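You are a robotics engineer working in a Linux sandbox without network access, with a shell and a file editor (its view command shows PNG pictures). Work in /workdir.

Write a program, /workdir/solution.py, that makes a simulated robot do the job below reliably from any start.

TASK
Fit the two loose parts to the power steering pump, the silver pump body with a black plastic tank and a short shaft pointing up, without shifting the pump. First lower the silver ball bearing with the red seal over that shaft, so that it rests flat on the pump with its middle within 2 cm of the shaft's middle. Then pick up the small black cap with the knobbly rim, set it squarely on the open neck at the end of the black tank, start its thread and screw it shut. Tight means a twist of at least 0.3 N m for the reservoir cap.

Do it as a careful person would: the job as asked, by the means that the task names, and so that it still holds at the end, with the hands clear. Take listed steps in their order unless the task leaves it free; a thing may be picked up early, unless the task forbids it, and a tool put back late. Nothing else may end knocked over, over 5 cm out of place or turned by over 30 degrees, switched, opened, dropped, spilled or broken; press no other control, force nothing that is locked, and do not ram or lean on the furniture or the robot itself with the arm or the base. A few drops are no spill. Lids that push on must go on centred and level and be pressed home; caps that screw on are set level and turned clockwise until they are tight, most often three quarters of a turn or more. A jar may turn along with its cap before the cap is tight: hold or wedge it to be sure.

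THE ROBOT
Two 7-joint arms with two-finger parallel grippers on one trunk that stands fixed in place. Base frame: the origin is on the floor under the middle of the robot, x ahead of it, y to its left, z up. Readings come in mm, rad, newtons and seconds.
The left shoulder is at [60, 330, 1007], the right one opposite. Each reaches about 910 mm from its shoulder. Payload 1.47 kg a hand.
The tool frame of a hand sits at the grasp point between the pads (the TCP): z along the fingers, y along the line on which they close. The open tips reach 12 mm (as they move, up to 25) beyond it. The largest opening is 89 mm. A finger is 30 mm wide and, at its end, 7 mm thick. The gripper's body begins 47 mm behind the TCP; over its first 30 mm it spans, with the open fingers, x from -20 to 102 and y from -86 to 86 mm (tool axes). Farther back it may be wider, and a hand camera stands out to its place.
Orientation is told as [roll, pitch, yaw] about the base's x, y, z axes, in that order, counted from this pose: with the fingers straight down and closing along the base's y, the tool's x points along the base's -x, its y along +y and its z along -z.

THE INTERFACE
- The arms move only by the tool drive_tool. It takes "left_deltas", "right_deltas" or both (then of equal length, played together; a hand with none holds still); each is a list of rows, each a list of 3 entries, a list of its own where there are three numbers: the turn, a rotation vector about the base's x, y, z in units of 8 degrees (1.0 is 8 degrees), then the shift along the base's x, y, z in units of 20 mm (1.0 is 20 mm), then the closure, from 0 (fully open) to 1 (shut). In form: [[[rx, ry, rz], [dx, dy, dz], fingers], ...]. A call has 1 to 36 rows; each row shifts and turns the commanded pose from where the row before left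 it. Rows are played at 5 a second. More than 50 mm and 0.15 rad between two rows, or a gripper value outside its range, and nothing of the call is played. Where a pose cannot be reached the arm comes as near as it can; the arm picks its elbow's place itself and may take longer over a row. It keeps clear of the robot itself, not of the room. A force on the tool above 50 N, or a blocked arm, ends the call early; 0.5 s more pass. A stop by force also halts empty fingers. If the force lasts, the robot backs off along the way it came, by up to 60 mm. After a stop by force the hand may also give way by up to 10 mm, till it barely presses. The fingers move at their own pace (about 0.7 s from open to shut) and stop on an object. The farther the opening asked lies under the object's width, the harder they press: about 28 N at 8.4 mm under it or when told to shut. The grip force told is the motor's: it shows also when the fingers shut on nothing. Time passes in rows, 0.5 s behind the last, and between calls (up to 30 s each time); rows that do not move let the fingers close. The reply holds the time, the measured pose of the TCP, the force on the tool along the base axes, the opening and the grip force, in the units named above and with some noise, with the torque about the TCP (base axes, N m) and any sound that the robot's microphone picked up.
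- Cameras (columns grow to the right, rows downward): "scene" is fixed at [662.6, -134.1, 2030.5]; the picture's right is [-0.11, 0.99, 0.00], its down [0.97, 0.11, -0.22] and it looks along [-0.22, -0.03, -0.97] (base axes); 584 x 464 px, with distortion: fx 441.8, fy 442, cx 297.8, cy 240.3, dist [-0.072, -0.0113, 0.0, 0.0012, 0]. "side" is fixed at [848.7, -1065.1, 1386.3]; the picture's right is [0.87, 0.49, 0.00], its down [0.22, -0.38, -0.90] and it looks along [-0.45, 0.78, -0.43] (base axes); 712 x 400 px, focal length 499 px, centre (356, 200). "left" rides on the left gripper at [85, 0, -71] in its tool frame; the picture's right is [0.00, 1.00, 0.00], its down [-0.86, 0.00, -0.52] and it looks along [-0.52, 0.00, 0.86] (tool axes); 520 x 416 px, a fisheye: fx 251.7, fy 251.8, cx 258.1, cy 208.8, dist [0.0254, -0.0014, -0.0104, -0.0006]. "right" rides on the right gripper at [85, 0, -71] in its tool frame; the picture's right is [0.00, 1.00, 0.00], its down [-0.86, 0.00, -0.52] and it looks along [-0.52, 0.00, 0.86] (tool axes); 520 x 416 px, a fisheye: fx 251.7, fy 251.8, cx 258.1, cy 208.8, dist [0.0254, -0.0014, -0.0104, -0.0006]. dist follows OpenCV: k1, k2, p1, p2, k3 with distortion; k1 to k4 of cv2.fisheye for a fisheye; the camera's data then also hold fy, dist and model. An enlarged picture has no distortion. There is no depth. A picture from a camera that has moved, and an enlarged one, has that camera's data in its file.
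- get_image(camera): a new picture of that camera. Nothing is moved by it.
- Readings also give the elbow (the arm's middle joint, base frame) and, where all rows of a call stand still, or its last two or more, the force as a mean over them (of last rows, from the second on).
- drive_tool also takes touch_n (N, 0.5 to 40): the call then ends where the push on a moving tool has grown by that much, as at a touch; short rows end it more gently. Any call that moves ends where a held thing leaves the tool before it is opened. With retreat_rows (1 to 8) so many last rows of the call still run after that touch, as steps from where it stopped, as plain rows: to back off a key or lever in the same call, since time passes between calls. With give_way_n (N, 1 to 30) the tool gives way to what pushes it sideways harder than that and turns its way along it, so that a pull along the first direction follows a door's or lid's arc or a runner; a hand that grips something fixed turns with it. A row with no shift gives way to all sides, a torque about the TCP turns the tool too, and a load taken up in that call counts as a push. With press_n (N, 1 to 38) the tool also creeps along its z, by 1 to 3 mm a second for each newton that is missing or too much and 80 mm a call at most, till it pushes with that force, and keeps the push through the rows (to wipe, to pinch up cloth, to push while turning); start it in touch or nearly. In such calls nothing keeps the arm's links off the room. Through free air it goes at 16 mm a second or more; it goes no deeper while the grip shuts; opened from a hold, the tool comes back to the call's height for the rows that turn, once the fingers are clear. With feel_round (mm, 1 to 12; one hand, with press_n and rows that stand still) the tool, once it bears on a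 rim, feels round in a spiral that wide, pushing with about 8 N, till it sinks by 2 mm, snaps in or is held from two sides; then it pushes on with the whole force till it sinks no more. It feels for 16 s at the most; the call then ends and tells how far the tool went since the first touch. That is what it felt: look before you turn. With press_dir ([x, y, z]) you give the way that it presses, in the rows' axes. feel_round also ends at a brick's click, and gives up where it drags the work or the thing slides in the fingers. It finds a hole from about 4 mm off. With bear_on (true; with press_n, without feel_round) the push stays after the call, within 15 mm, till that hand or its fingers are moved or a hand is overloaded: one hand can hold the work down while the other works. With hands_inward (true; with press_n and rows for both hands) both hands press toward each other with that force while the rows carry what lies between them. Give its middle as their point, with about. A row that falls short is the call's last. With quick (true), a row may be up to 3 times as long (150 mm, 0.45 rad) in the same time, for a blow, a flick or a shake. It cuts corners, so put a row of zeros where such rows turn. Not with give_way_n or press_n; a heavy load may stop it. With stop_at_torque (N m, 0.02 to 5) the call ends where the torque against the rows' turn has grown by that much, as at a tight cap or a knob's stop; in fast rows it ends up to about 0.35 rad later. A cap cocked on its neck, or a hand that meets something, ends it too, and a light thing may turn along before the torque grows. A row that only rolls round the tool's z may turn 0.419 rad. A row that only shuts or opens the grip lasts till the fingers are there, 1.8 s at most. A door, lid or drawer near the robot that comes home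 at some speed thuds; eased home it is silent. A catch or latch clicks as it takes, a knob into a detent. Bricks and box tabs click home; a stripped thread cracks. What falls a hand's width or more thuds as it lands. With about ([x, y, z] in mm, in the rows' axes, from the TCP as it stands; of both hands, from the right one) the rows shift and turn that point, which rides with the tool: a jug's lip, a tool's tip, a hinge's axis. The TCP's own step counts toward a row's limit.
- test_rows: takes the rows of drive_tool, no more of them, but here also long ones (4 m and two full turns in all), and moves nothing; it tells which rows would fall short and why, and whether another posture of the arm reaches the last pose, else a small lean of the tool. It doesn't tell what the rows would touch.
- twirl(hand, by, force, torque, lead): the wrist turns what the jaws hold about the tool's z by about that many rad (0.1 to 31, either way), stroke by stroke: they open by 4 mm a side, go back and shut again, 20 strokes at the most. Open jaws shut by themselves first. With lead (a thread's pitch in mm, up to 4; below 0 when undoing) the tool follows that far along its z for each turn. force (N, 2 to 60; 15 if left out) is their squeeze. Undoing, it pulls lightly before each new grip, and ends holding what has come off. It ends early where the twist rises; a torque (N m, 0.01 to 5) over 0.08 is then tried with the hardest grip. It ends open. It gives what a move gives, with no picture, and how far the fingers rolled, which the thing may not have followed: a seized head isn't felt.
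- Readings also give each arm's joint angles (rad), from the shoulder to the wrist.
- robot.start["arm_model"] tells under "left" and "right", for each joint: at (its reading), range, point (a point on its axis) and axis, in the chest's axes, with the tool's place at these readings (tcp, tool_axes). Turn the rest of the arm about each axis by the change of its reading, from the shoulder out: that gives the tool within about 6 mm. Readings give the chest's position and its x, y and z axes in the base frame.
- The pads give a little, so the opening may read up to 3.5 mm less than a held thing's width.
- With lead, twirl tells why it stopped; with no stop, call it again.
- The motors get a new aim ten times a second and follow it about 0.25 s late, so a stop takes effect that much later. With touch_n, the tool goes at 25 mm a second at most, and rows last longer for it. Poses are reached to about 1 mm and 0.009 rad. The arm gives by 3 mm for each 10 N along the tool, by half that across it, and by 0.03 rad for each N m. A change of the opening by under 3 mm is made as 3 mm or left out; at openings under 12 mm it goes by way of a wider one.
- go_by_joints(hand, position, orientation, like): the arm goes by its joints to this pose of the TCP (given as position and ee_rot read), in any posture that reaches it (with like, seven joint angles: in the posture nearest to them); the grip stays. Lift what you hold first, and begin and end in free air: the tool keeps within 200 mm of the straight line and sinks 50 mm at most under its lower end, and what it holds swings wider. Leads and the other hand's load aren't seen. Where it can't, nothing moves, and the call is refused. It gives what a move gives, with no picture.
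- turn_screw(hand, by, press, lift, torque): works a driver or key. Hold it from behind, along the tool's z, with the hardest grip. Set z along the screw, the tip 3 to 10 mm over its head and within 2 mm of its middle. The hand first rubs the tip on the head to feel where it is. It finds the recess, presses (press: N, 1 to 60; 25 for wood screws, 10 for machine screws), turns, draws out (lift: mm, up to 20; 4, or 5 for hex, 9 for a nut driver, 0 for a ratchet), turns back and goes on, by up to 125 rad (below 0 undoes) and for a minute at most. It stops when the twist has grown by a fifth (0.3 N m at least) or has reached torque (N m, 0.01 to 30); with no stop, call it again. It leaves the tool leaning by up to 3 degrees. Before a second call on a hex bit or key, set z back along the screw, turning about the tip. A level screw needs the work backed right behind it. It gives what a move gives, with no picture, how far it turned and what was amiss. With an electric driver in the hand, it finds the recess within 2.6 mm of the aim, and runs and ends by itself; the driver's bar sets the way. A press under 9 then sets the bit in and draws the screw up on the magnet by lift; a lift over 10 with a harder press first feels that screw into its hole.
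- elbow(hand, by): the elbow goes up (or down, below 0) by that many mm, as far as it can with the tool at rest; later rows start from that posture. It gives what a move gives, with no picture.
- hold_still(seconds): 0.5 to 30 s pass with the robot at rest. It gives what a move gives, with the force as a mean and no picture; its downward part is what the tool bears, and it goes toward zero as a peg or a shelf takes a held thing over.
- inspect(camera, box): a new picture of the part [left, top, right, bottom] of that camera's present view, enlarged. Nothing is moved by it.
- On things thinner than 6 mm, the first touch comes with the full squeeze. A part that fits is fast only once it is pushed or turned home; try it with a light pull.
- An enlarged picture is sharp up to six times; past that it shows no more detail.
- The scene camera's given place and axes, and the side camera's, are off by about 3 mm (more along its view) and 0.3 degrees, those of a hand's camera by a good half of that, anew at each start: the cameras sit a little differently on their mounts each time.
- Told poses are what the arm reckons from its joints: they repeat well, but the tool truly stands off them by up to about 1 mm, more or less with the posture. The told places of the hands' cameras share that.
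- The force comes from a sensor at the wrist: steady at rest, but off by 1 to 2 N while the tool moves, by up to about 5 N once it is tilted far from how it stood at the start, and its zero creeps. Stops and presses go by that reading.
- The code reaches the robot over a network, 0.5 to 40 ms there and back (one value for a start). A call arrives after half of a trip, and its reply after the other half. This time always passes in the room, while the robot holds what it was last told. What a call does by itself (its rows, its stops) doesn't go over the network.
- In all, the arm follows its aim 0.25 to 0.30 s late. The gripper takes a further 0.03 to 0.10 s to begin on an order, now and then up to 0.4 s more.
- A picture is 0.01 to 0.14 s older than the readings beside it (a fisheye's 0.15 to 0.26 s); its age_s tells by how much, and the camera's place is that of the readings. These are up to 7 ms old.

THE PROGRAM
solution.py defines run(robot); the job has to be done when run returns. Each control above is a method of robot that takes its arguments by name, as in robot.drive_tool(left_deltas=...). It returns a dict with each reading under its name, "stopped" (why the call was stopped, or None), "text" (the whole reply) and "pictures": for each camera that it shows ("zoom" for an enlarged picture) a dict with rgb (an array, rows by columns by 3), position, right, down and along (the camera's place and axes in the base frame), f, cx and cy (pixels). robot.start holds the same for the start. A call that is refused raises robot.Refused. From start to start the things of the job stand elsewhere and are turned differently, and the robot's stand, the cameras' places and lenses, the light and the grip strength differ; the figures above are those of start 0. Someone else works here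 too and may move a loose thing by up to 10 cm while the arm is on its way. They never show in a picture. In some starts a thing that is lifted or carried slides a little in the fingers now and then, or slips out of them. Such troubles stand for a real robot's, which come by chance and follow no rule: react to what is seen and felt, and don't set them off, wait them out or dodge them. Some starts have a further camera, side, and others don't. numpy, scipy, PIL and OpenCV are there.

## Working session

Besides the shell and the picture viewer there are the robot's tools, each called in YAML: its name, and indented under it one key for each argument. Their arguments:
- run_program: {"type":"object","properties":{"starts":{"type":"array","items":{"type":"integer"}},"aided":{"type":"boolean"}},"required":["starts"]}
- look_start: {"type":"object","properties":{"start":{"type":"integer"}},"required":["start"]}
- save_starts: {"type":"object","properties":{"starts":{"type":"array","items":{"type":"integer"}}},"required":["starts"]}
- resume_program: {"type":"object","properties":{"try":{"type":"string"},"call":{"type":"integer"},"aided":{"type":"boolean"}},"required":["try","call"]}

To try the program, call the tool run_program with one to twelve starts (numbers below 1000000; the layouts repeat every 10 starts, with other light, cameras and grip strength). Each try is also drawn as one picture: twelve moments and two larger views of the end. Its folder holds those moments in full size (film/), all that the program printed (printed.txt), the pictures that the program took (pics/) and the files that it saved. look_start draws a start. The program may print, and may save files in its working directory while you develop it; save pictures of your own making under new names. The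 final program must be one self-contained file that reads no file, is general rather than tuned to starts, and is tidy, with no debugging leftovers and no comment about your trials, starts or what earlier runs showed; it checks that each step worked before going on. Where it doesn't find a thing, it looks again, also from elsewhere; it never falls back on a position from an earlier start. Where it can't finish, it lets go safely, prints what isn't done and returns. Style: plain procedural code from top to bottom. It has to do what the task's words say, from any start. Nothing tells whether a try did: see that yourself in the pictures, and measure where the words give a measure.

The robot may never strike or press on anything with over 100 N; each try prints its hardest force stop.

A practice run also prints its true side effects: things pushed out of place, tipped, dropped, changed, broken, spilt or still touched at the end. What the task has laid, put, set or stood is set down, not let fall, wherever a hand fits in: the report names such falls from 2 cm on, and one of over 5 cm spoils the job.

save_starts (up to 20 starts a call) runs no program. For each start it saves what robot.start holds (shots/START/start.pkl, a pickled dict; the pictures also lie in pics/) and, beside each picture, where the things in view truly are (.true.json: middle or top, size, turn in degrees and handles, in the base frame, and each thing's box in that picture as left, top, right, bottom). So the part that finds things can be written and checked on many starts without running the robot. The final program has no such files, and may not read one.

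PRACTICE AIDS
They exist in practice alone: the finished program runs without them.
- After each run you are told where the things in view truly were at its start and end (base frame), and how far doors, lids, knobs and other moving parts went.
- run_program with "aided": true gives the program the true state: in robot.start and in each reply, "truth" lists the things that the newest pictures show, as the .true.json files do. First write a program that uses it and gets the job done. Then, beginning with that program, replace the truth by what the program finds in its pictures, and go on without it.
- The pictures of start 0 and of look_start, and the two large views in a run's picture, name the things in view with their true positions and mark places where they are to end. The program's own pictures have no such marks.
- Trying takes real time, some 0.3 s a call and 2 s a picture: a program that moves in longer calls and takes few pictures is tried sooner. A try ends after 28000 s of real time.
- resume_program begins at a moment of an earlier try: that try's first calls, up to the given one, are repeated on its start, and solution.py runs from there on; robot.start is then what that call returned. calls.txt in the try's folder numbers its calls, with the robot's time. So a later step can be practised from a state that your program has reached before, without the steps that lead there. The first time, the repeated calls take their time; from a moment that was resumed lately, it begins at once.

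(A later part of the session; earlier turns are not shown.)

```bash
cd /workdir && wc -l main.py dev.py && cat main.py
```

```text
  975 main.py
   58 dev.py
 1033 total
"""Lowers the ball bearing over the power steering pump's shaft, then screws the cap onto its tank.

Lengths are in mm and angles in degrees. A pose is a point and a matrix whose columns are the axes.
Things are spotted in a wide picture, then measured by fitting their outlines to enlarged ones.
"""
import cv2
import numpy as np
from scipy import fft
from scipy.spatial import ConvexHull
from scipy.spatial.transform import Rotation

X, Y, Z = np.eye(3)
ZERO = np.zeros(3)
HANDS = ('left', 'right')

# The newest readings, and what has been measured of the cameras and the pump.
known = {}


# ---------------------------------------------------------------- geometry

def unit(vector):
    return vector / np.linalg.norm(vector)


def distance(a, b):
    return float(np.linalg.norm(a - b))


def turned(axis, angle):
    return Rotation.from_rotvec(np.radians(angle) * np.asarray(axis, float)).as_matrix()


def azimuth(vector):
    return np.degrees(np.arctan2(vector[1], vector[0]))


def wrapped(angle):
    return (angle + 180) % 360 - 180


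def circle(radius, z=0.0, x=0.0, y=0.0, angles=np.arange(0, 360, 7.5)):
    angles = np.radians(angles)
    return np.column_stack([x + radius * np.cos(angles), y + radius * np.sin(angles), np.full(len(angles), z)])


def prism(corners, low, high):
    return np.array([(corner[0], corner[1], z) for corner in corners for z in (low, high)], float)


def box(x0, x1, y0, y1, z0, z1):
    return prism([(x0, y0), (x0, y1), (x1, y0), (x1, y1)], z0, z1)


def post(radius, low, high):
    return prism(circle(radius, angles=np.arange(0, 360, 30)), low, high)


def placed(solids, centre, axes):
    return [solid @ axes.T + centre for solid in solids]


# ---------------------------------------------------------------- pictures

def project(pic, points):
    """The pixels at which points of the base frame show."""
    seen = (points - np.array(pic['position'])) @ np.array([pic['right'], pic['down'], pic['along']]).T
    x, y, z = seen[..., 0], seen[..., 1], seen[..., 2]
    k = pic.get('dist')
    if pic.get('model') == 'fisheye':
        r = np.hypot(x, y) + 1e-9
        t = np.minimum(np.arctan2(r, z), 1.5)
        scale = t * (1 + k[0] * t**2 + k[1] * t**4 + k[2] * t**6 + k[3] * t**8) / r
        u, v = x * scale, y * scale
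    else:
        u, v = x / np.maximum(z, 5), y / np.maximum(z, 5)
        if k is not None:
            r2 = np.minimum(u * u + v * v, 1.5)
            scale = 1 + k[0] * r2 + k[1] * r2**2 + k[4] * r2**3
            u, v = (u * scale + 2 * k[2] * u * v + k[3] * (r2 + 2 * u * u),
                    v * scale + 2 * k[3] * u * v + k[2] * (r2 + 2 * v * v))
    return np.stack([pic['f'] * u + pic['cx'], pic.get('fy', pic['f']) * v + pic['cy']], -1)


def sample(image, pixels):
    pixels = pixels.astype(np.float32)
    return cv2.remap(image, pixels[..., 0], pixels[..., 1], cv2.INTER_LINEAR)


def brightness(rgb):
    grey = rgb.astype(np.float32).mean(2)
    return grey / np.float32(np.percentile(grey, 85) + 1)


def redness(rgb):
    colour = rgb.astype(np.float32) + 8
    colour /= colour[brightness(rgb) > 0.7].mean(0)
    return (colour[..., 0] - colour[..., 1:].max(2)) / (colour[..., 0] + 0.2)


def slopes(image, blur):
    image = cv2.GaussianBlur(image, (0, 0), blur)
    return np.dstack([cv2.Sobel(image, -1, 1, 0), cv2.Sobel(image, -1, 0, 1)]) * np.float32(blur * 2.5 / 8)


def silhouette(pic, solids):
    mask = np.zeros(pic['rgb'].shape[:2], np.uint8)
    for solid in solids:
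        cv2.fillConvexPoly(mask, cv2.convexHull(np.round(project(pic, solid)).astype(np.int32)), 1)
    return mask


# ---------------------------------------------------------------- shapes
# A model names the image in which it shows, and lists its outlines: each is a union of convex
# solids, with +1 where the image rises across it outwards and -1 where it falls.

# The pump: its origin is where the bearing rests on the shaft, and its neck points along y.
SEAT_HEIGHT, SHAFT_TOP = 80.0, 30.0
NECK = np.array([-24.2, 172.6, -36.0])
TANK_TOP = np.array([40.0, 72.0, -7.0])
TANK = [prism([(-47, 95), (-49, 156), (-42, 163), (4, 165), (60, 128), (67, 101)], -62, -9),
        prism([(-57, 85), (-57, 93), (72, 102), (88, 95), (88, 89)], -76, -2),
        prism([(-40, 86), (-26, 68), (19, 65), (84, 88)], -62, -9),
        prism([(19, 65), (69, 23), (85, 26), (83, 88)], -62, -9),
        prism([(14, 61), (20, 66), (89, 1), (80, -9)], -76, -12)]
BODY = [prism([(-16, 41), (11, 60), (57, 1), (36, -16)], -80, -14), box(45, 68, -28, 5, -60, -35),
        post(48, -80, -18), post(20, -18, 0), post(10, 0, SHAFT_TOP), box(-40, -8, 160, 173, -52, -20)]
EARS = [(-25.5, 32.0), (-26.8, -23.6), (28.3, -28.0)]
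TANK_MODEL = brightness, [(TANK, 1)]
SHAFT_MODEL = brightness, [([circle(15)] + [circle(4.1, -18.5, *ear) for ear in EARS], 1),
                           ([circle(18.1)] + [circle(7.8, -18.5, *ear) for ear in EARS], -1)]

# The neck alone: its origin is in the mouth, and z points into the tank.
NECK_MODEL = brightness, [([np.vstack([circle(15.1), circle(15.8, 0.7), circle(15.8, 8)])], 1)]
NECK_ROOT = [box(-60, 60, -60, 60, 6.5, 60)]

# The loose parts: the origin is in the middle, and z points to the face that goes on the pump.
# A slant is the angle from the tool's z to the held part's z; each comes with a cost of using it.
LOBES = np.array([-16.9, -5.6, 5.6, 16.9, 163.1, 174.4, 185.6, 196.9])
CAP_SLICES = [(LOBES + angle, np.array([19.3, 21.9, 21.9, 19.3] * 2)) for angle in (0, 45, 90, 135)]
CAP_SLICES.append((np.add.outer(np.arange(0, 360, 45), [-16.9, 16.9]).ravel(), 19.3))
CAP_SOLIDS = [np.vstack([circle(radii - bevel, z, angles=angles)
                         for bevel, z in ((1.5, -7.5), (0, -6), (0, 6), (1.5, 7.5))])
              for angles, radii in CAP_SLICES]
CAP = {'name': 'cap', 'model': (brightness, [(CAP_SOLIDS, 1)]), 'width': 43.6, 'height': 15.0,
       'spins': (0, 15, 30), 'slants': {25: 0, 33: 1, -15: 6, -65: 8}}
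BEARING = {'name': 'bearing', 'model': (redness, [([circle(25, -7.3)], -1), ([circle(19.15, -7.3)], 1)]),
           'width': 62.0, 'height': 16.0, 'spins': (0,), 'slants': {-15: 0, -28: 1, 15: 2}}

# The hand, in its tool frame.
OPEN, SHUT = 88.8, 0.0
REST_AXES = np.diag([-1.0, 1.0, -1.0])
LENS = np.array([85.0, 0.0, -71.0])
LENS_AXES = np.array([[0, 1, 0], [-0.856, 0, -0.518], [-0.518, 0, 0.856]])
FINGERS_MODEL = brightness, [([solid * (1, side, 1) for side in (-1, 1) for solid in (
    box(-14.5, 14.5, 46.2, 52.8, -25, 11.5), box(-14.6, 14.6, 44.8, 46.2, -25, 11.2))], 1)]
FINGER_ROOTS = [solid * (1, side, 1) for side in (-1, 1)
                for solid in (box(-25, 25, 50, 70, -45, -6), box(-25, 0, 35, 60, -45, -20))]
FULL_STRETCH = 640.0

SWING = 24.0
TIGHT, ENOUGH = 0.55, 0.42

CELL = 3.0
AREA = np.stack(np.meshgrid(np.arange(240, 1104, CELL), np.arange(-900, 900, CELL), indexing='ij'), -1)


def fingertip(opening):
    """How far the fingers reach beyond the TCP; they swing forward as they close."""
    return np.sqrt(55**2 - (opening / 2 - 8.9)**2) - 30


def hand_solids(opening):
    tip, half = fingertip(opening), opening / 2
    finger = [box(-15, 15, half, half + 9, tip - 45, tip), box(-15, 15, half, half + 42, -77, tip - 38)]
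    return [solid * (1, side, 1) for side in (-1, 1) for solid in finger] + [
        box(-20, 20, -62, 62, -77, -47), box(20, 102, -25, 25, -110, -47), box(-45, 45, -62, 62, -200, -77)]


def hand_points(opening):
    grids = [np.meshgrid(*(np.linspace(low, high, int((high - low) / 14) + 2)
                           for low, high in zip(solid.min(0), solid.max(0)))) for solid in hand_solids(opening)]
    return np.vstack([np.reshape(grid, (3, -1)).T for grid in grids])


# ---------------------------------------------------------------- fitting a model to pictures

def outline(pic, solids, covered):
    """Points along the outline of the solids as the picture shows it, and its outward normals there."""
    hulls = [solid[cv2.convexHull(project(pic, solid).astype(np.float32), returnPoints=False).ravel()]
             for solid in solids]
    starts, ends = np.vstack(hulls), np.vstack([np.roll(hull, -1, 0) for hull in hulls])
    runs = project(pic, ends) - project(pic, starts)
    lengths = np.linalg.norm(runs, axis=1)
    walked = np.cumsum(lengths)
    marks = np.linspace(0.01, 0.999, int(np.clip(walked[-1] / 4, 20, 900))) * walked[-1]
    edge = np.searchsorted(walked, marks)
    points = ends[edge] + (starts - ends)[edge] * ((walked[edge] - marks) / lengths[edge])[:, None]
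    normals = runs[edge][:, ::-1] * [1, -1] / lengths[edge, None]
    clear = (1 - (silhouette(pic, solids) | covered)).astype(np.float32)
    shown = sample(clear, (project(pic, points) + 2.5 * normals)[None])[0] > 0.6
    return points[shown], normals[shown]


def best_shift(coarse, pixels, normals, spread):
    """The shift in the picture that lays a whole outline on the most edges."""
    reach = int(min(spread, 80)) + 1
    size = 2 * reach + 1
    field = cv2.copyMakeBorder(coarse, reach, reach, reach, reach, cv2.BORDER_CONSTANT)
    score = np.zeros((size, size), np.float32)
    cells = np.clip(pixels / 3, 0, np.array(coarse.shape[1::-1]) - 1).astype(int)
    for (u, v), (across, down) in zip(cells[::2], normals[::2].astype(np.float32)):
        score += field[v:v + size, u:u + size, 0] * across + field[v:v + size, u:u + size, 1] * down
    steps = 3.0 * np.arange(-reach, reach + 1)
    score *= np.exp(-(steps[:, None]**2 + steps**2) / (40 * spread**2))
    v, u = np.unravel_index(score.argmax(), score.shape)
    return np.array([steps[u], steps[v]])


def nearest_edges(fine, pixels, normals, reach):
    """How far along each normal the picture's edge lies, and a weight from 0 to 1 for it."""
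    steps = np.arange(-reach - 1, reach + 1.1, 0.5)
    found = sample(fine, pixels[:, None] + steps[:, None] * normals[:, None])
    rise = np.einsum('ijk,ik->ij', found, normals)
    askew = np.abs(np.einsum('ijk,ik->ij', found, normals[:, ::-1] * [1, -1]))
    peak = (rise[:, 1:-1] >= rise[:, :-2]) & (rise[:, 1:-1] > rise[:, 2:])
    merit = peak * (rise - askew)[:, 1:-1] * np.exp(-0.5 * (steps[1:-1] / reach)**2)
    each, best = np.arange(len(pixels)), merit.argmax(1) + 1
    before, top, after = rise[each, best - 1], rise[each, best], rise[each, best + 1]
    miss = steps[best] + np.clip(0.25 * (before - after) / np.minimum(before - 2 * top + after, -1e-6), -1, 1)
    return miss, np.clip(merit.max(1) / 0.08, 0, 1) / (1 + (2 * miss / reach)**2)


def fit(pics, model, centre, guesses, slack, hidden=()):
    """The share of the model's outline that lies on edges at its best pose, and that pose.

    It starts from centre with each of the axes in guesses. slack tells how far these may be off:
    along the base's x, y and z, and about the model's own. Edges on hidden solids are left out.
    """
    channel, outlines = model
    slack = np.array(slack, float)
    views = []
    for pic in pics:
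        image = channel(pic['rgb'])
        coarse = slopes(cv2.resize(image, None, fx=1 / 3, fy=1 / 3, interpolation=cv2.INTER_AREA), 1.0)
        coarse /= np.linalg.norm(coarse, axis=2, keepdims=True) + 0.15
        views.append((pic, coarse, slopes(image, 1.2), cv2.dilate(silhouette(pic, hidden), np.ones((9, 9), np.uint8))))
    best = 0.0, centre, guesses[0]
    for guess in guesses:
        change = np.zeros(6)
        for reach in (None, 18, 14, 10, 7, 5, 4, 3, 2, 2):
            middle, axes = centre + change[:3], guess @ turned([*change[3:5], 0], 1) @ turned(Z, change[5])
            equations = []
            for pic, coarse, fine, covered in views:
                traced = [(*outline(pic, placed(solids, middle, axes), covered), sign) for solids, sign in outlines]
                points = np.vstack([points for points, _, _ in traced])
                normals = np.vstack([normals * sign for _, normals, sign in traced])
                if len(points) < 12:
                    continue
                pixels = project(pic, points)
                if reach is None:
                    spread = slack[:2].max() * pic['f'] / distance(centre, pic['position'])
                    miss, weight = normals @ best_shift(coarse, pixels, normals, spread), np.full(len(pixels), 0.05)
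                else:
                    miss, weight = nearest_edges(fine, pixels, normals, reach)
                turns = [np.cross(np.radians(axis), points - middle) for axis in (guess[:, 0], guess[:, 1], axes[:, 2])]
                effects = [((project(pic, points + nudge) - pixels) * normals).sum(1) for nudge in (X, Y, Z, *turns)]
                equations.append(np.column_stack([*effects, miss, weight]))
            if not equations:
                break
            table = np.vstack(equations)
            effects, miss, weight = table[:, :6], table[:, 6], table[:, 7]
            pull = 0.2 * effects.T * weight
            change += np.linalg.solve(pull @ effects + np.diag(slack**-2), pull @ miss - change / slack**2)
        else:
            if weight.mean() > best[0]:
                best = weight.mean(), middle, axes
    return best


# ---------------------------------------------------------------- spotting things in a wide picture

def plan_view(pic, image, height):
    return sample(image, project(pic, np.dstack([AREA, np.full(AREA.shape[:2], height)])))


def spot_pump(pic):
    """The likeliest poses of the pump, by the outline of its black tank."""
    image = np.log(brightness(pic['rgb']) + 0.1)
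    heights = range(750, 1100, 50)
    fields = [slopes(plan_view(pic, image, height), 2.0)[::2, ::2] @ [1, 1j] for height in heights]
    fields = fft.fft2([field / (np.abs(field) + 0.3) for field in fields])
    found = []
    for yaw in range(0, 360, 8):
        shape = np.ones(AREA.shape[:2], np.float32)
        for solid in placed(TANK, ZERO, turned(Z, yaw)):
            cv2.fillConvexPoly(shape, cv2.convexHull(np.round(solid[:, 1::-1] / CELL + 80).astype(np.int32)), 0)
        edges = np.roll(slopes(shape, 1.5)[::2, ::2] @ [1, 1j], (-40, -40), (0, 1))
        scores = fft.ifft2(fields * fft.fft2(edges).conj()).real / np.abs(edges).sum()
        level, row, column = np.unravel_index(scores.argmax(), scores.shape)
        found.append((scores.max(), np.append(AREA[2 * row, 2 * column], heights[level]), turned(Z, yaw)))
    return [(seat, axes) for _, seat, axes in sorted(found, key=lambda entry: -entry[0])[:6]]


def spot_bearing(pic):
    """The place of the clearest red ring of the seal's size, on the bench or on the pump."""
    image = cv2.GaussianBlur(redness(pic['rgb']), (0, 0), 0.7)
    found = []
    for height in bench() + np.array([15, 55, 95]):
        plan = plan_view(pic, image, height)
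        inner, ring, outer = (np.array([np.roll(plan, np.round(point[:2] / CELL).astype(int), (0, 1))
                                        for point in circle(radius)[::3]]) for radius in (9, 22, 35))
        _, score, _, (column, row) = cv2.minMaxLoc(np.sort(ring - np.maximum(inner, outer), 0)[3])
< truncated lines 318-659 >
...ake it')
    return plan


def pick_up(robot, hand, part, centre, lying, axes, hold):
    """Looks once more from just above the part, grips it and lifts it; False if it isn't in the hand."""
    at, wide = hold[0], part['width'] + 15
    if not travel(robot, hand, centre + 40 * Z, axes, wide, at):
        return False
    pic = close_up(robot, hand, centre, part['width'] / 2 + 28)
    hidden = placed(hand_solids(wide)[:4], *pose(hand)) + (pump_solids() if part is CAP else [])
    share, seen, _ = fit([pic], part['model'], centre, [lying], (5, 5, 0.7, .1, .1, 30), hidden)
    if share < 0.3 or distance(seen, centre) > 12:
        return False
    move(robot, hand, seen + 20 * Z, axes, wide, at)
    if not move(robot, hand, seen, axes, wide, at, 4, touch_n=5):
        if carried(hand, at)[2] > seen[2] + 6:
            return False
        shift(robot, hand, 3 * Z, wide)
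    set_fingers(robot, hand, SHUT, 1)
    if holds(hand, part):
        shift(robot, hand, 22 * Z, SHUT, 8)
    if not holds(hand, part):
        set_fingers(robot, hand, wide)
    return known[hand + '_opening'] < wide - 5


def measure_hold(robot, hand, part, hold):
    """The hold as the hand's camera shows it, or None if it doesn't."""
    pic = close_up(robot, hand, carried(hand, hold[0]), part['width'] / 2 + 20)
    tcp, axes = pose(hand)
    hidden = placed(hand_solids(known[hand + '_opening'])[:4], tcp, axes)
    for pivots in ((0,), (-20, 20, -45, 45, -70, 70)):
        guesses = [axes @ turned(Y, hold[1] + pivot) @ turned(Z, spin) for pivot in pivots for spin in part['spins']]
        share, centre, lying = fit([pic], part['model'], tcp + axes @ hold[0], guesses, (8, 8, 8, 12, 12, 30), hidden)
        at, face = axes.T @ (centre - tcp), axes.T @ lying[:, 2]
        if share > (0.55 if len(pivots) == 1 else 0.4) and abs(at[1]) < 3:
            return at * [1, 0, 1], np.degrees(np.arctan2(face[0], face[2]))
    return None


def set_down(robot, hand, part, hold, place, heading, on_rim=False):
    """Sets the held part on the bench at place, flat if the hand can lean that way, and lets go."""
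    at, slant = hold
    tips = (90, -90, 0, 180) if on_rim else (0, 180, 90, -90) if part is CAP else (0,)
    tip = min(tips, key=lambda tip: max(abs(wrapped(slant - tip) + 18) - 52, 0))
    axes = tool_axes(heading, np.clip(wrapped(slant - tip), -70, 34))
    points = load_points(part, hold)
    rest = place * [1, 1, 0] + Z * (bench() - ((points - at) @ axes.T)[:, 2].min())
    travel(robot, hand, rest + 14 * Z, axes, SHUT, at, points, 12)
    if holds(hand, part):
        move(robot, hand, rest - 15 * Z, axes, SHUT, at, 2, touch_n=2.5)
    set_fingers(robot, hand, part['width'] + 5, 6)
    set_fingers(robot, hand, part['width'] + 15, 1)
    shift(robot, hand, 50 * Z, part['width'] + 15)


# ---------------------------------------------------------------- the bearing

def is_seated(centre, axes):
    off = centre - known['seat'] - Z * BEARING['height'] / 2
    return np.hypot(off[0], off[1]) < 7 and abs(off[2]) < 3 and axes[2, 2] < -np.cos(np.radians(6))


def lower_onto_shaft(robot, hand, hold):
    """Carries the bearing over the shaft and lowers it; returns its hold if the hand still has it."""
    rest = known['seat'] + Z * BEARING['height'] / 2
    above = rest + Z * (SHAFT_TOP + 9)
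    for _ in range(6):
        seen = measure_hold(robot, hand, BEARING, hold) if holds(hand, BEARING) else None
        if seen is None:
            break
        hold, points = seen, load_points(BEARING, seen)
        ways = ways_to_hold(hand, rest, -Z, hold, hand_points(BEARING['width'] + 12), pose(hand)[1])
        cost, axes = min(ways, key=lambda way: way[0], default=(100, None))
        if cost >= 100:
            break
        if distance(carried(hand, hold[0]), above) > 12 or distance(pose(hand)[1], axes) > 0.4:
            travel(robot, hand, above, axes, SHUT, hold[0], points, 20)
            continue
        move(robot, hand, above - 4 * Z, axes, SHUT, hold[0])
        touched = not move(robot, hand, rest - 6 * Z, axes, SHUT, hold[0], 4, touch_n=4)
        if not holds(hand, BEARING) or touched and carried(hand, hold[0])[2] < rest[2] + 2.5:
            set_fingers(robot, hand, BEARING['width'] + 12)
            shift(robot, hand, 60 * Z, BEARING['width'] + 12)
            break
        move(robot, hand, above, axes, SHUT, hold[0], 10)
    return hold if holds(hand, BEARING) else None


def bearing_is_on(robot, hand):
    rest = known['seat'] + Z * BEARING['height'] / 2
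    bring_camera(robot, hand, rest, 190, sight=turned(Z, outward(hand, rest)) @ (0.4 * X) - Z)
    pic = close_up(robot, hand, rest, 55)
    share, centre, axes = fit([pic], BEARING['model'], rest, [tool_axes(0, 0)], (6, 6, 6, 10, 10, 1))
    return share > 0.5 and is_seated(centre, axes)


def fit_bearing(robot):
    near, home = known['seat'], None
    for _ in range(8):
        centre, lying = find_part(robot, BEARING, near)
        if is_seated(centre, lying):
            return
        near = centre
        home = centre if home is None else home
        hands = [hand for hand in HANDS if distance(known['seat'], known[hand + ' shoulder']) < 850]
        hand, axes, hold = plan_grip(hands, BEARING, centre, [lying[:, 2]], BEARING['slants'],
                                     lambda hand: tool_axes(outward(hand, known['seat']), 0))
        park(robot, HANDS[hand == 'left'])
        if not pick_up(robot, hand, BEARING, centre, lying, axes, hold):
            continue
        hold = lower_onto_shaft(robot, hand, hold)
        if hold:
            set_down(robot, hand, BEARING, hold, home, outward(hand, home))
        elif bearing_is_on(robot, hand):
            return
        find_pump(robot)
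    raise RuntimeError('the bearing would not go onto the shaft')


# ---------------------------------------------------------------- the cap

def steady_pump(robot, hand):
    """Presses the shut fingers on the tank and leaves them there, so that the pump can't shift."""
    spot, points = known['seat'] + known['pump axes'] @ TANK_TOP, hand_points(SHUT)
    at = np.array([-15, 0, fingertip(SHUT)])
    options = [tool_axes(outward(hand, spot) + side, lean) for lean in (-12, -20, -28, -36, -44) for side in (0, -20, 20)]
    axes = min(options, key=lambda axes: strain(hand, spot - axes @ at, axes) + 5 * (1 + axes[2, 2])
               + crowding((points - at) @ axes.T + spot + 18 * Z))
    if not travel(robot, hand, spot + 22 * Z, axes, SHUT, at):
        return False
    if move(robot, hand, spot - 10 * Z, axes, SHUT, at, 3, touch_n=3):
        return False
    set_fingers(robot, hand, SHUT, 8, press_n=20, press_dir=[0, 0, -1], bear_on=True)
    return True


def screwing_axes(inward, slant, roll):
    return turned(inward, roll) @ tool_axes(azimuth(inward), slant - 90)


def can_screw(hand, hold, mouth, inward):
    """Whether the cap, held so, can be turned on the neck without the hand meeting tank or bench."""
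    at, slant = hold
    for roll in (-SWING, SWING):
        axes = screwing_axes(inward, slant, roll)
        tcp = mouth - inward * CAP['height'] / 2 - axes @ at
        points = hand_points(CAP['width'] + 10) @ axes.T + tcp
        low = points[points[:, 2] < known['seat'][2] + 8]
        if strain(hand, tcp, axes) >= 100 or points[:, 2].min() < bench() + 4 or ((low - mouth) @ inward).max() > 3:
            return False
    return True


def turn_cap(robot, hand, pivot, inward, angle, opening, turn, **options):
    """Turns the hand about the neck, clockwise for a positive angle; False if it was stopped."""
    tcp, axes = pose(hand)
    turns = [turned(inward, share) for share in np.linspace(0, angle, int(abs(angle) / turn) + 2)]
    return follow(robot, hand, [(pivot + r @ (tcp - pivot), r @ axes) for r in turns], opening, **options)


def twist(robot, hand, inward):
    note(robot.hold_still(seconds=0.5))
    return -float(inward @ known[hand + '_torque'])


def start_thread(robot, hand, hold, mouth, inward):
    """Sets the cap on the neck and turns it till it withstands a pull.

    Returns 'started', 'refused' if the thread took at no try, or 'slipped'; and the hold.
    """
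    on_neck, tries = mouth - inward * CAP['height'] / 2, 0
    for _ in range(5):
        if tries == 2 or not can_screw(hand, hold, mouth, inward):
            break
        axes = screwing_axes(inward, hold[1], -SWING)
        travel(robot, hand, on_neck - 45 * inward, axes, SHUT, hold[0], load_points(CAP, hold), 8)
        seen = measure_hold(robot, hand, CAP, hold) if holds(hand, CAP) else None
        if seen is None:
            return 'slipped', hold
        hold = seen
        if not can_screw(hand, hold, mouth, inward):
            break
        axes = screwing_axes(inward, hold[1], -SWING)
        move(robot, hand, on_neck - 14 * inward, axes, SHUT, hold[0], 10)
        move(robot, hand, on_neck - 7 * inward, axes, SHUT, hold[0], 4)
        if not holds(hand, CAP):
            break
        move(robot, hand, on_neck + inward, axes, SHUT, hold[0], 2, touch_n=6)
        free = turn_cap(robot, hand, carried(hand, hold[0]), inward, 2 * SWING, SHUT, 4, stop_at_torque=0.3)
        before = carried(hand, hold[0])
        shift(robot, hand, -5 * inward, SHUT, 1.3)
        note(robot.hold_still(seconds=0.5))
        if not holds(hand, CAP):
            break
        if free and (before - carried(hand, hold[0])) @ inward < 3:
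            shift(robot, hand, 4 * inward, SHUT, 2)
            return 'started', hold
        turn_cap(robot, hand, carried(hand, hold[0]), inward, -2 * SWING - 8, SHUT, 5)
        shift(robot, hand, -15 * inward, SHUT, 3, touch_n=8)
        tries += 1
    return 'refused' if tries == 2 else 'slipped', hold


def tighten(robot, hand, centre, inward):
    """Turns the cap on the neck stroke by stroke; True once it has borne enough twist."""
    (at, slant), wide = nominal_hold(CAP, 25), CAP['width'] + 12
    axes, tight = screwing_axes(inward, slant, -SWING), False
    if distance(carried(hand, at), centre) > 30:
        travel(robot, hand, centre - 45 * inward, axes, wide, at)
    set_fingers(robot, hand, wide, 1)
    for _ in range(12):
        move(robot, hand, centre, axes, wide, at, 10)
        set_fingers(robot, hand, SHUT, 1)
        gripped = holds(hand, CAP)
        stopped = gripped and not turn_cap(robot, hand, centre, inward, 2 * SWING, SHUT, 2, stop_at_torque=TIGHT)
        loaded = twist(robot, hand, inward)
        centre = centre + inward * ((carried(hand, at) - centre) @ inward)
        set_fingers(robot, hand, wide, 1)
        tight = stopped and loaded - twist(robot, hand, inward) > ENOUGH
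        if tight or not gripped:
            break
    move(robot, hand, centre - 50 * inward, screwing_axes(inward, slant, 0), wide, at, 12)
    return tight


def cap_on_neck(centre, axes):
    out = known['pump axes'][:, 1]
    on_neck = known['seat'] + known['pump axes'] @ NECK + out * CAP['height'] / 2
    return distance(centre, on_neck) < 7 and abs(axes[:, 2] @ out) > np.cos(np.radians(8))


def cap_is_on(robot, hand, centre, inward):
    bring_camera(robot, hand, centre, 195, azimuth(inward))
    guesses = [tool_axes(azimuth(inward), -90) @ turned(Z, spin) for spin in CAP['spins']]
    pic = close_up(robot, hand, centre, 45)
    share, centre, axes = fit([pic], CAP['model'], centre, guesses, (4, 4, 2, 5, 5, 30), pump_solids())
    return share > 0.4 and cap_on_neck(centre, axes)


def fit_cap(robot):
    out = known['pump axes'][:, 1]
    near = known['seat'] + known['pump axes'] @ NECK + 60 * out
    hand = min(HANDS, key=lambda hand: strain(hand, near, screwing_axes(-out, 25, 0)))
    helper, home, turn_over = HANDS[hand == 'left'], None, False
    liked = tool_axes(azimuth(-out), 0)
    for _ in range(12):
        centre, lying = find_part(robot, CAP, near, hand)
        near, inward = centre, -known['pump axes'][:, 1]
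        home = centre if home is None else home
        if cap_on_neck(centre, lying):
            if not steady_pump(robot, helper):
                find_pump(robot)
                continue
        else:
            slants = {-65: 0} if turn_over and abs(lying[2, 2]) < 0.5 else CAP['slants']
            _, axes, hold = plan_grip([hand], CAP, centre, [lying[:, 2], -lying[:, 2]], slants, lambda _: liked)
            turn_over, outcome = False, 'slipped'
            if hold[1] > 0:
                neck = measure_neck(robot, hand) if steady_pump(robot, helper) else None
                if neck is None:
                    find_pump(robot)
                    continue
                mouth, inward = neck
            if not pick_up(robot, hand, CAP, centre, lying, axes, hold):
                continue
            if hold[1] > 0:
                outcome, hold = start_thread(robot, hand, hold, mouth, inward)
            if outcome != 'started':
                turn_over = outcome == 'refused'
                if holds(hand, CAP):
                    set_down(robot, hand, CAP, hold, home, azimuth(inward), turn_over)
                    near = home
                else:
                    near = carried(hand, hold[0])
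                    shift(robot, hand, -20 * pose(hand)[1][:, 2], known[hand + '_opening'])
                continue
            centre = carried(hand, hold[0])
        if tighten(robot, hand, centre, inward) and cap_is_on(robot, hand, centre, inward):
            return
        near = centre
    raise RuntimeError('the cap could not be screwed tight')


# ---------------------------------------------------------------- the job

def let_go(robot):
    """Lowers whatever is still held until it touches, opens, and takes both hands away."""
    for hand in HANDS:
        if 'seat' in known and known[hand + '_grip_force'] > 10 and known[hand + '_opening'] > 5:
            shift(robot, hand, Z * (bench() - pose(hand)[0][2]), SHUT, 4, touch_n=3)
            set_fingers(robot, hand, known[hand + '_opening'] + 14)
        park(robot, hand)


def run(robot):
    known.clear()
    note(robot.start)
    for hand in HANDS:
        shoulder = robot.start['arm_model'][hand]['point'][1]
        known[hand + ' shoulder'] = robot.start['chest position'] + shoulder @ np.array(robot.start['chest axes'])
    left_to_do = ['the bearing is not on the shaft', 'the cap is not screwed shut']
    try:
        find_pump(robot)
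        fit_bearing(robot)
        left_to_do.pop(0)
        known['bearing on'] = True
        note_pump(known['seat'], known['pump axes'])
        fit_cap(robot)
        left_to_do.pop(0)
    except (RuntimeError, robot.Refused) as trouble:
        print('Stopped:', trouble)
    try:
        let_go(robot)
    except robot.Refused as trouble:
        left_to_do.append(f'the hands may not be clear ({trouble})')
    if left_to_do:
        print('Not done: ' + '; '.join(left_to_do) + '.')
    else:
        print('Done: the bearing rests on the pump round the shaft, and the cap is tight.')
```

```bash
cd /workdir && cat dev.py && ls runs/028_start1 | head -80 && cat runs/028_start1/printed.txt | head -60
```

```text
# ======== development wrapper (not part of the final program)
import sys as _sys, time as _time, functools as _ft
np.set_printoptions(suppress=True, precision=1, linewidth=200)
_log = open('log.txt', 'w'); _depth = [0]; _T = {'t': 0}; _n = [0]
def _say(*a): print('  ' * _depth[0], *a, file=_log, flush=True)
def _short(v):
    if isinstance(v, np.ndarray): return str(v[:, 2].round(2).tolist()) if v.shape == (3, 3) else str(v) if v.size <= 3 else '[..]'
    if isinstance(v, (tuple, list)): return '(' + ', '.join(_short(x) for x in v[:5]) + ')'
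    if isinstance(v, dict): return v.get('name', '{}')
    if isinstance(v, (float, np.floating)): return f'{v:.2f}'
    return str(v) if isinstance(v, (str, int, bool, np.bool_, type(None))) else '_'
def _trace(name, quiet=False):
    f = globals()[name]
    def g(*a, **k):
        if not quiet: _say(f'{_T["t"]:.0f}s #{_n[0]}', name, *[s for s in map(_short, a) if s not in ('_', '{}')])
        _depth[0] += 1
        try: r = f(*a, **k)
        finally: _depth[0] -= 1
        if r is not None: _say(' ' + name, '->', _short(r))
        return r
    globals()[name] = g
for _name in 'find_pump calibrate measure_neck examine find_part pick_up set_down lower_onto_shaft bearing_is_on steady_pump start_thread tighten cap_is_on'.split(): _trace(_name)
for _name in 'spot_cap spot_bearing plan_grip measure_hold twist'.split(): _trace(_name, True)
_fit = fit; _k = [0]
def fit(pics, model, centre, guesses, slack, hidden=()):
    t = _time.time(); r = _fit(pics, model, centre, guesses, slack, hidden)
    if pics[0].get('dist') is None:
        _k[0] += 1; ims = []
        for pic in pics:
            im = (255 * (pic['rgb'] / 255.) ** 0.65).astype(np.uint8).copy()
            for solids, sign in model[1]:
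                P, n = outline(pic, placed(solids, r[1], r[2]), cv2.dilate(silhouette(pic, hidden), np.ones((9, 9), np.uint8)))
                for u, v in project(pic, P): cv2.circle(im, (int(u * 16), int(v * 16)), 14, (0, 255, 0), -1, cv2.LINE_AA, 4)
            ims.append(cv2.resize(im, (400, 400), interpolation=cv2.INTER_AREA))
        cv2.imwrite(f'fit{_k[0]:02d}.jpg', np.hstack(ims)[:, :, ::-1])
        _say(f'fit{_k[0]:02d} {r[0]:.2f}', r[1], 'moved', r[1] - centre, _short(r[2]), f'{_time.time() - t:.1f}s')
    return r
class _Spy:
    def __init__(self, robot): self.r = robot; self.start = robot.start; self.Refused = robot.Refused
    def __getattr__(self, name):
        def call(**k):
            r = getattr(self.r, name)(**k); _n[0] += 1; _T['t'] = r.get('time_s', _T['t'])
            if r.get('truth'): _T.update({t['name']: t for t in r['truth']})
            h = 'left' if 'left_deltas' in k else 'right'
            extra = [l[:160] for l in r['text'].split('\n') if not l.startswith(('time_s', 'left', 'right', 'chest'))] if name == 'drive_tool' else []
            opts = {o: v for o, v in k.items() if 'deltas' not in o}
            if name == 'drive_tool' and (extra or opts or VERBOSE):
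                _say('.', _n[0], h, opts, r[h + '_position'], 'F', r[h + '_force'], 'T', r[h + '_torque'], 'op', r[h + '_opening'], extra)
            if name == 'drive_tool': _T['q' + h] = np.maximum(_T.get('q' + h, 0), np.abs(r[h + '_joint angles']))
            if 'HOOK' in globals(): HOOK(self.r, name, k, r)
            return r
        return call
VERBOSE = False
_run = run
def run(robot):
    _run(_Spy(robot)); _say('lens', known.get('left lens error'), known.get('right lens error'), 'qmax', _T.get('qleft'), _T.get('qright'))
calls.txt
film
film.png
fit01.jpg
fit02.jpg
fit03.jpg
fit04.jpg
fit05.jpg
fit06.jpg
fit07.jpg
fit08.jpg
fit09.jpg
fit10.jpg
fit11.jpg
fit12.jpg
fit13.jpg
fit14.jpg
fit15.jpg
fit16.jpg
fit17.jpg
fit18.jpg
fit19.jpg
fit20.jpg
fit21.jpg
fit22.jpg
fit23.jpg
fit24.jpg
fit25.jpg
fit26.jpg
fit27.jpg
fit28.jpg
fit29.jpg
log.txt
pics
printed.txt
solution.py
Stopped: the cap lies where no hand can take it
Not done: the cap is not screwed shut.
```

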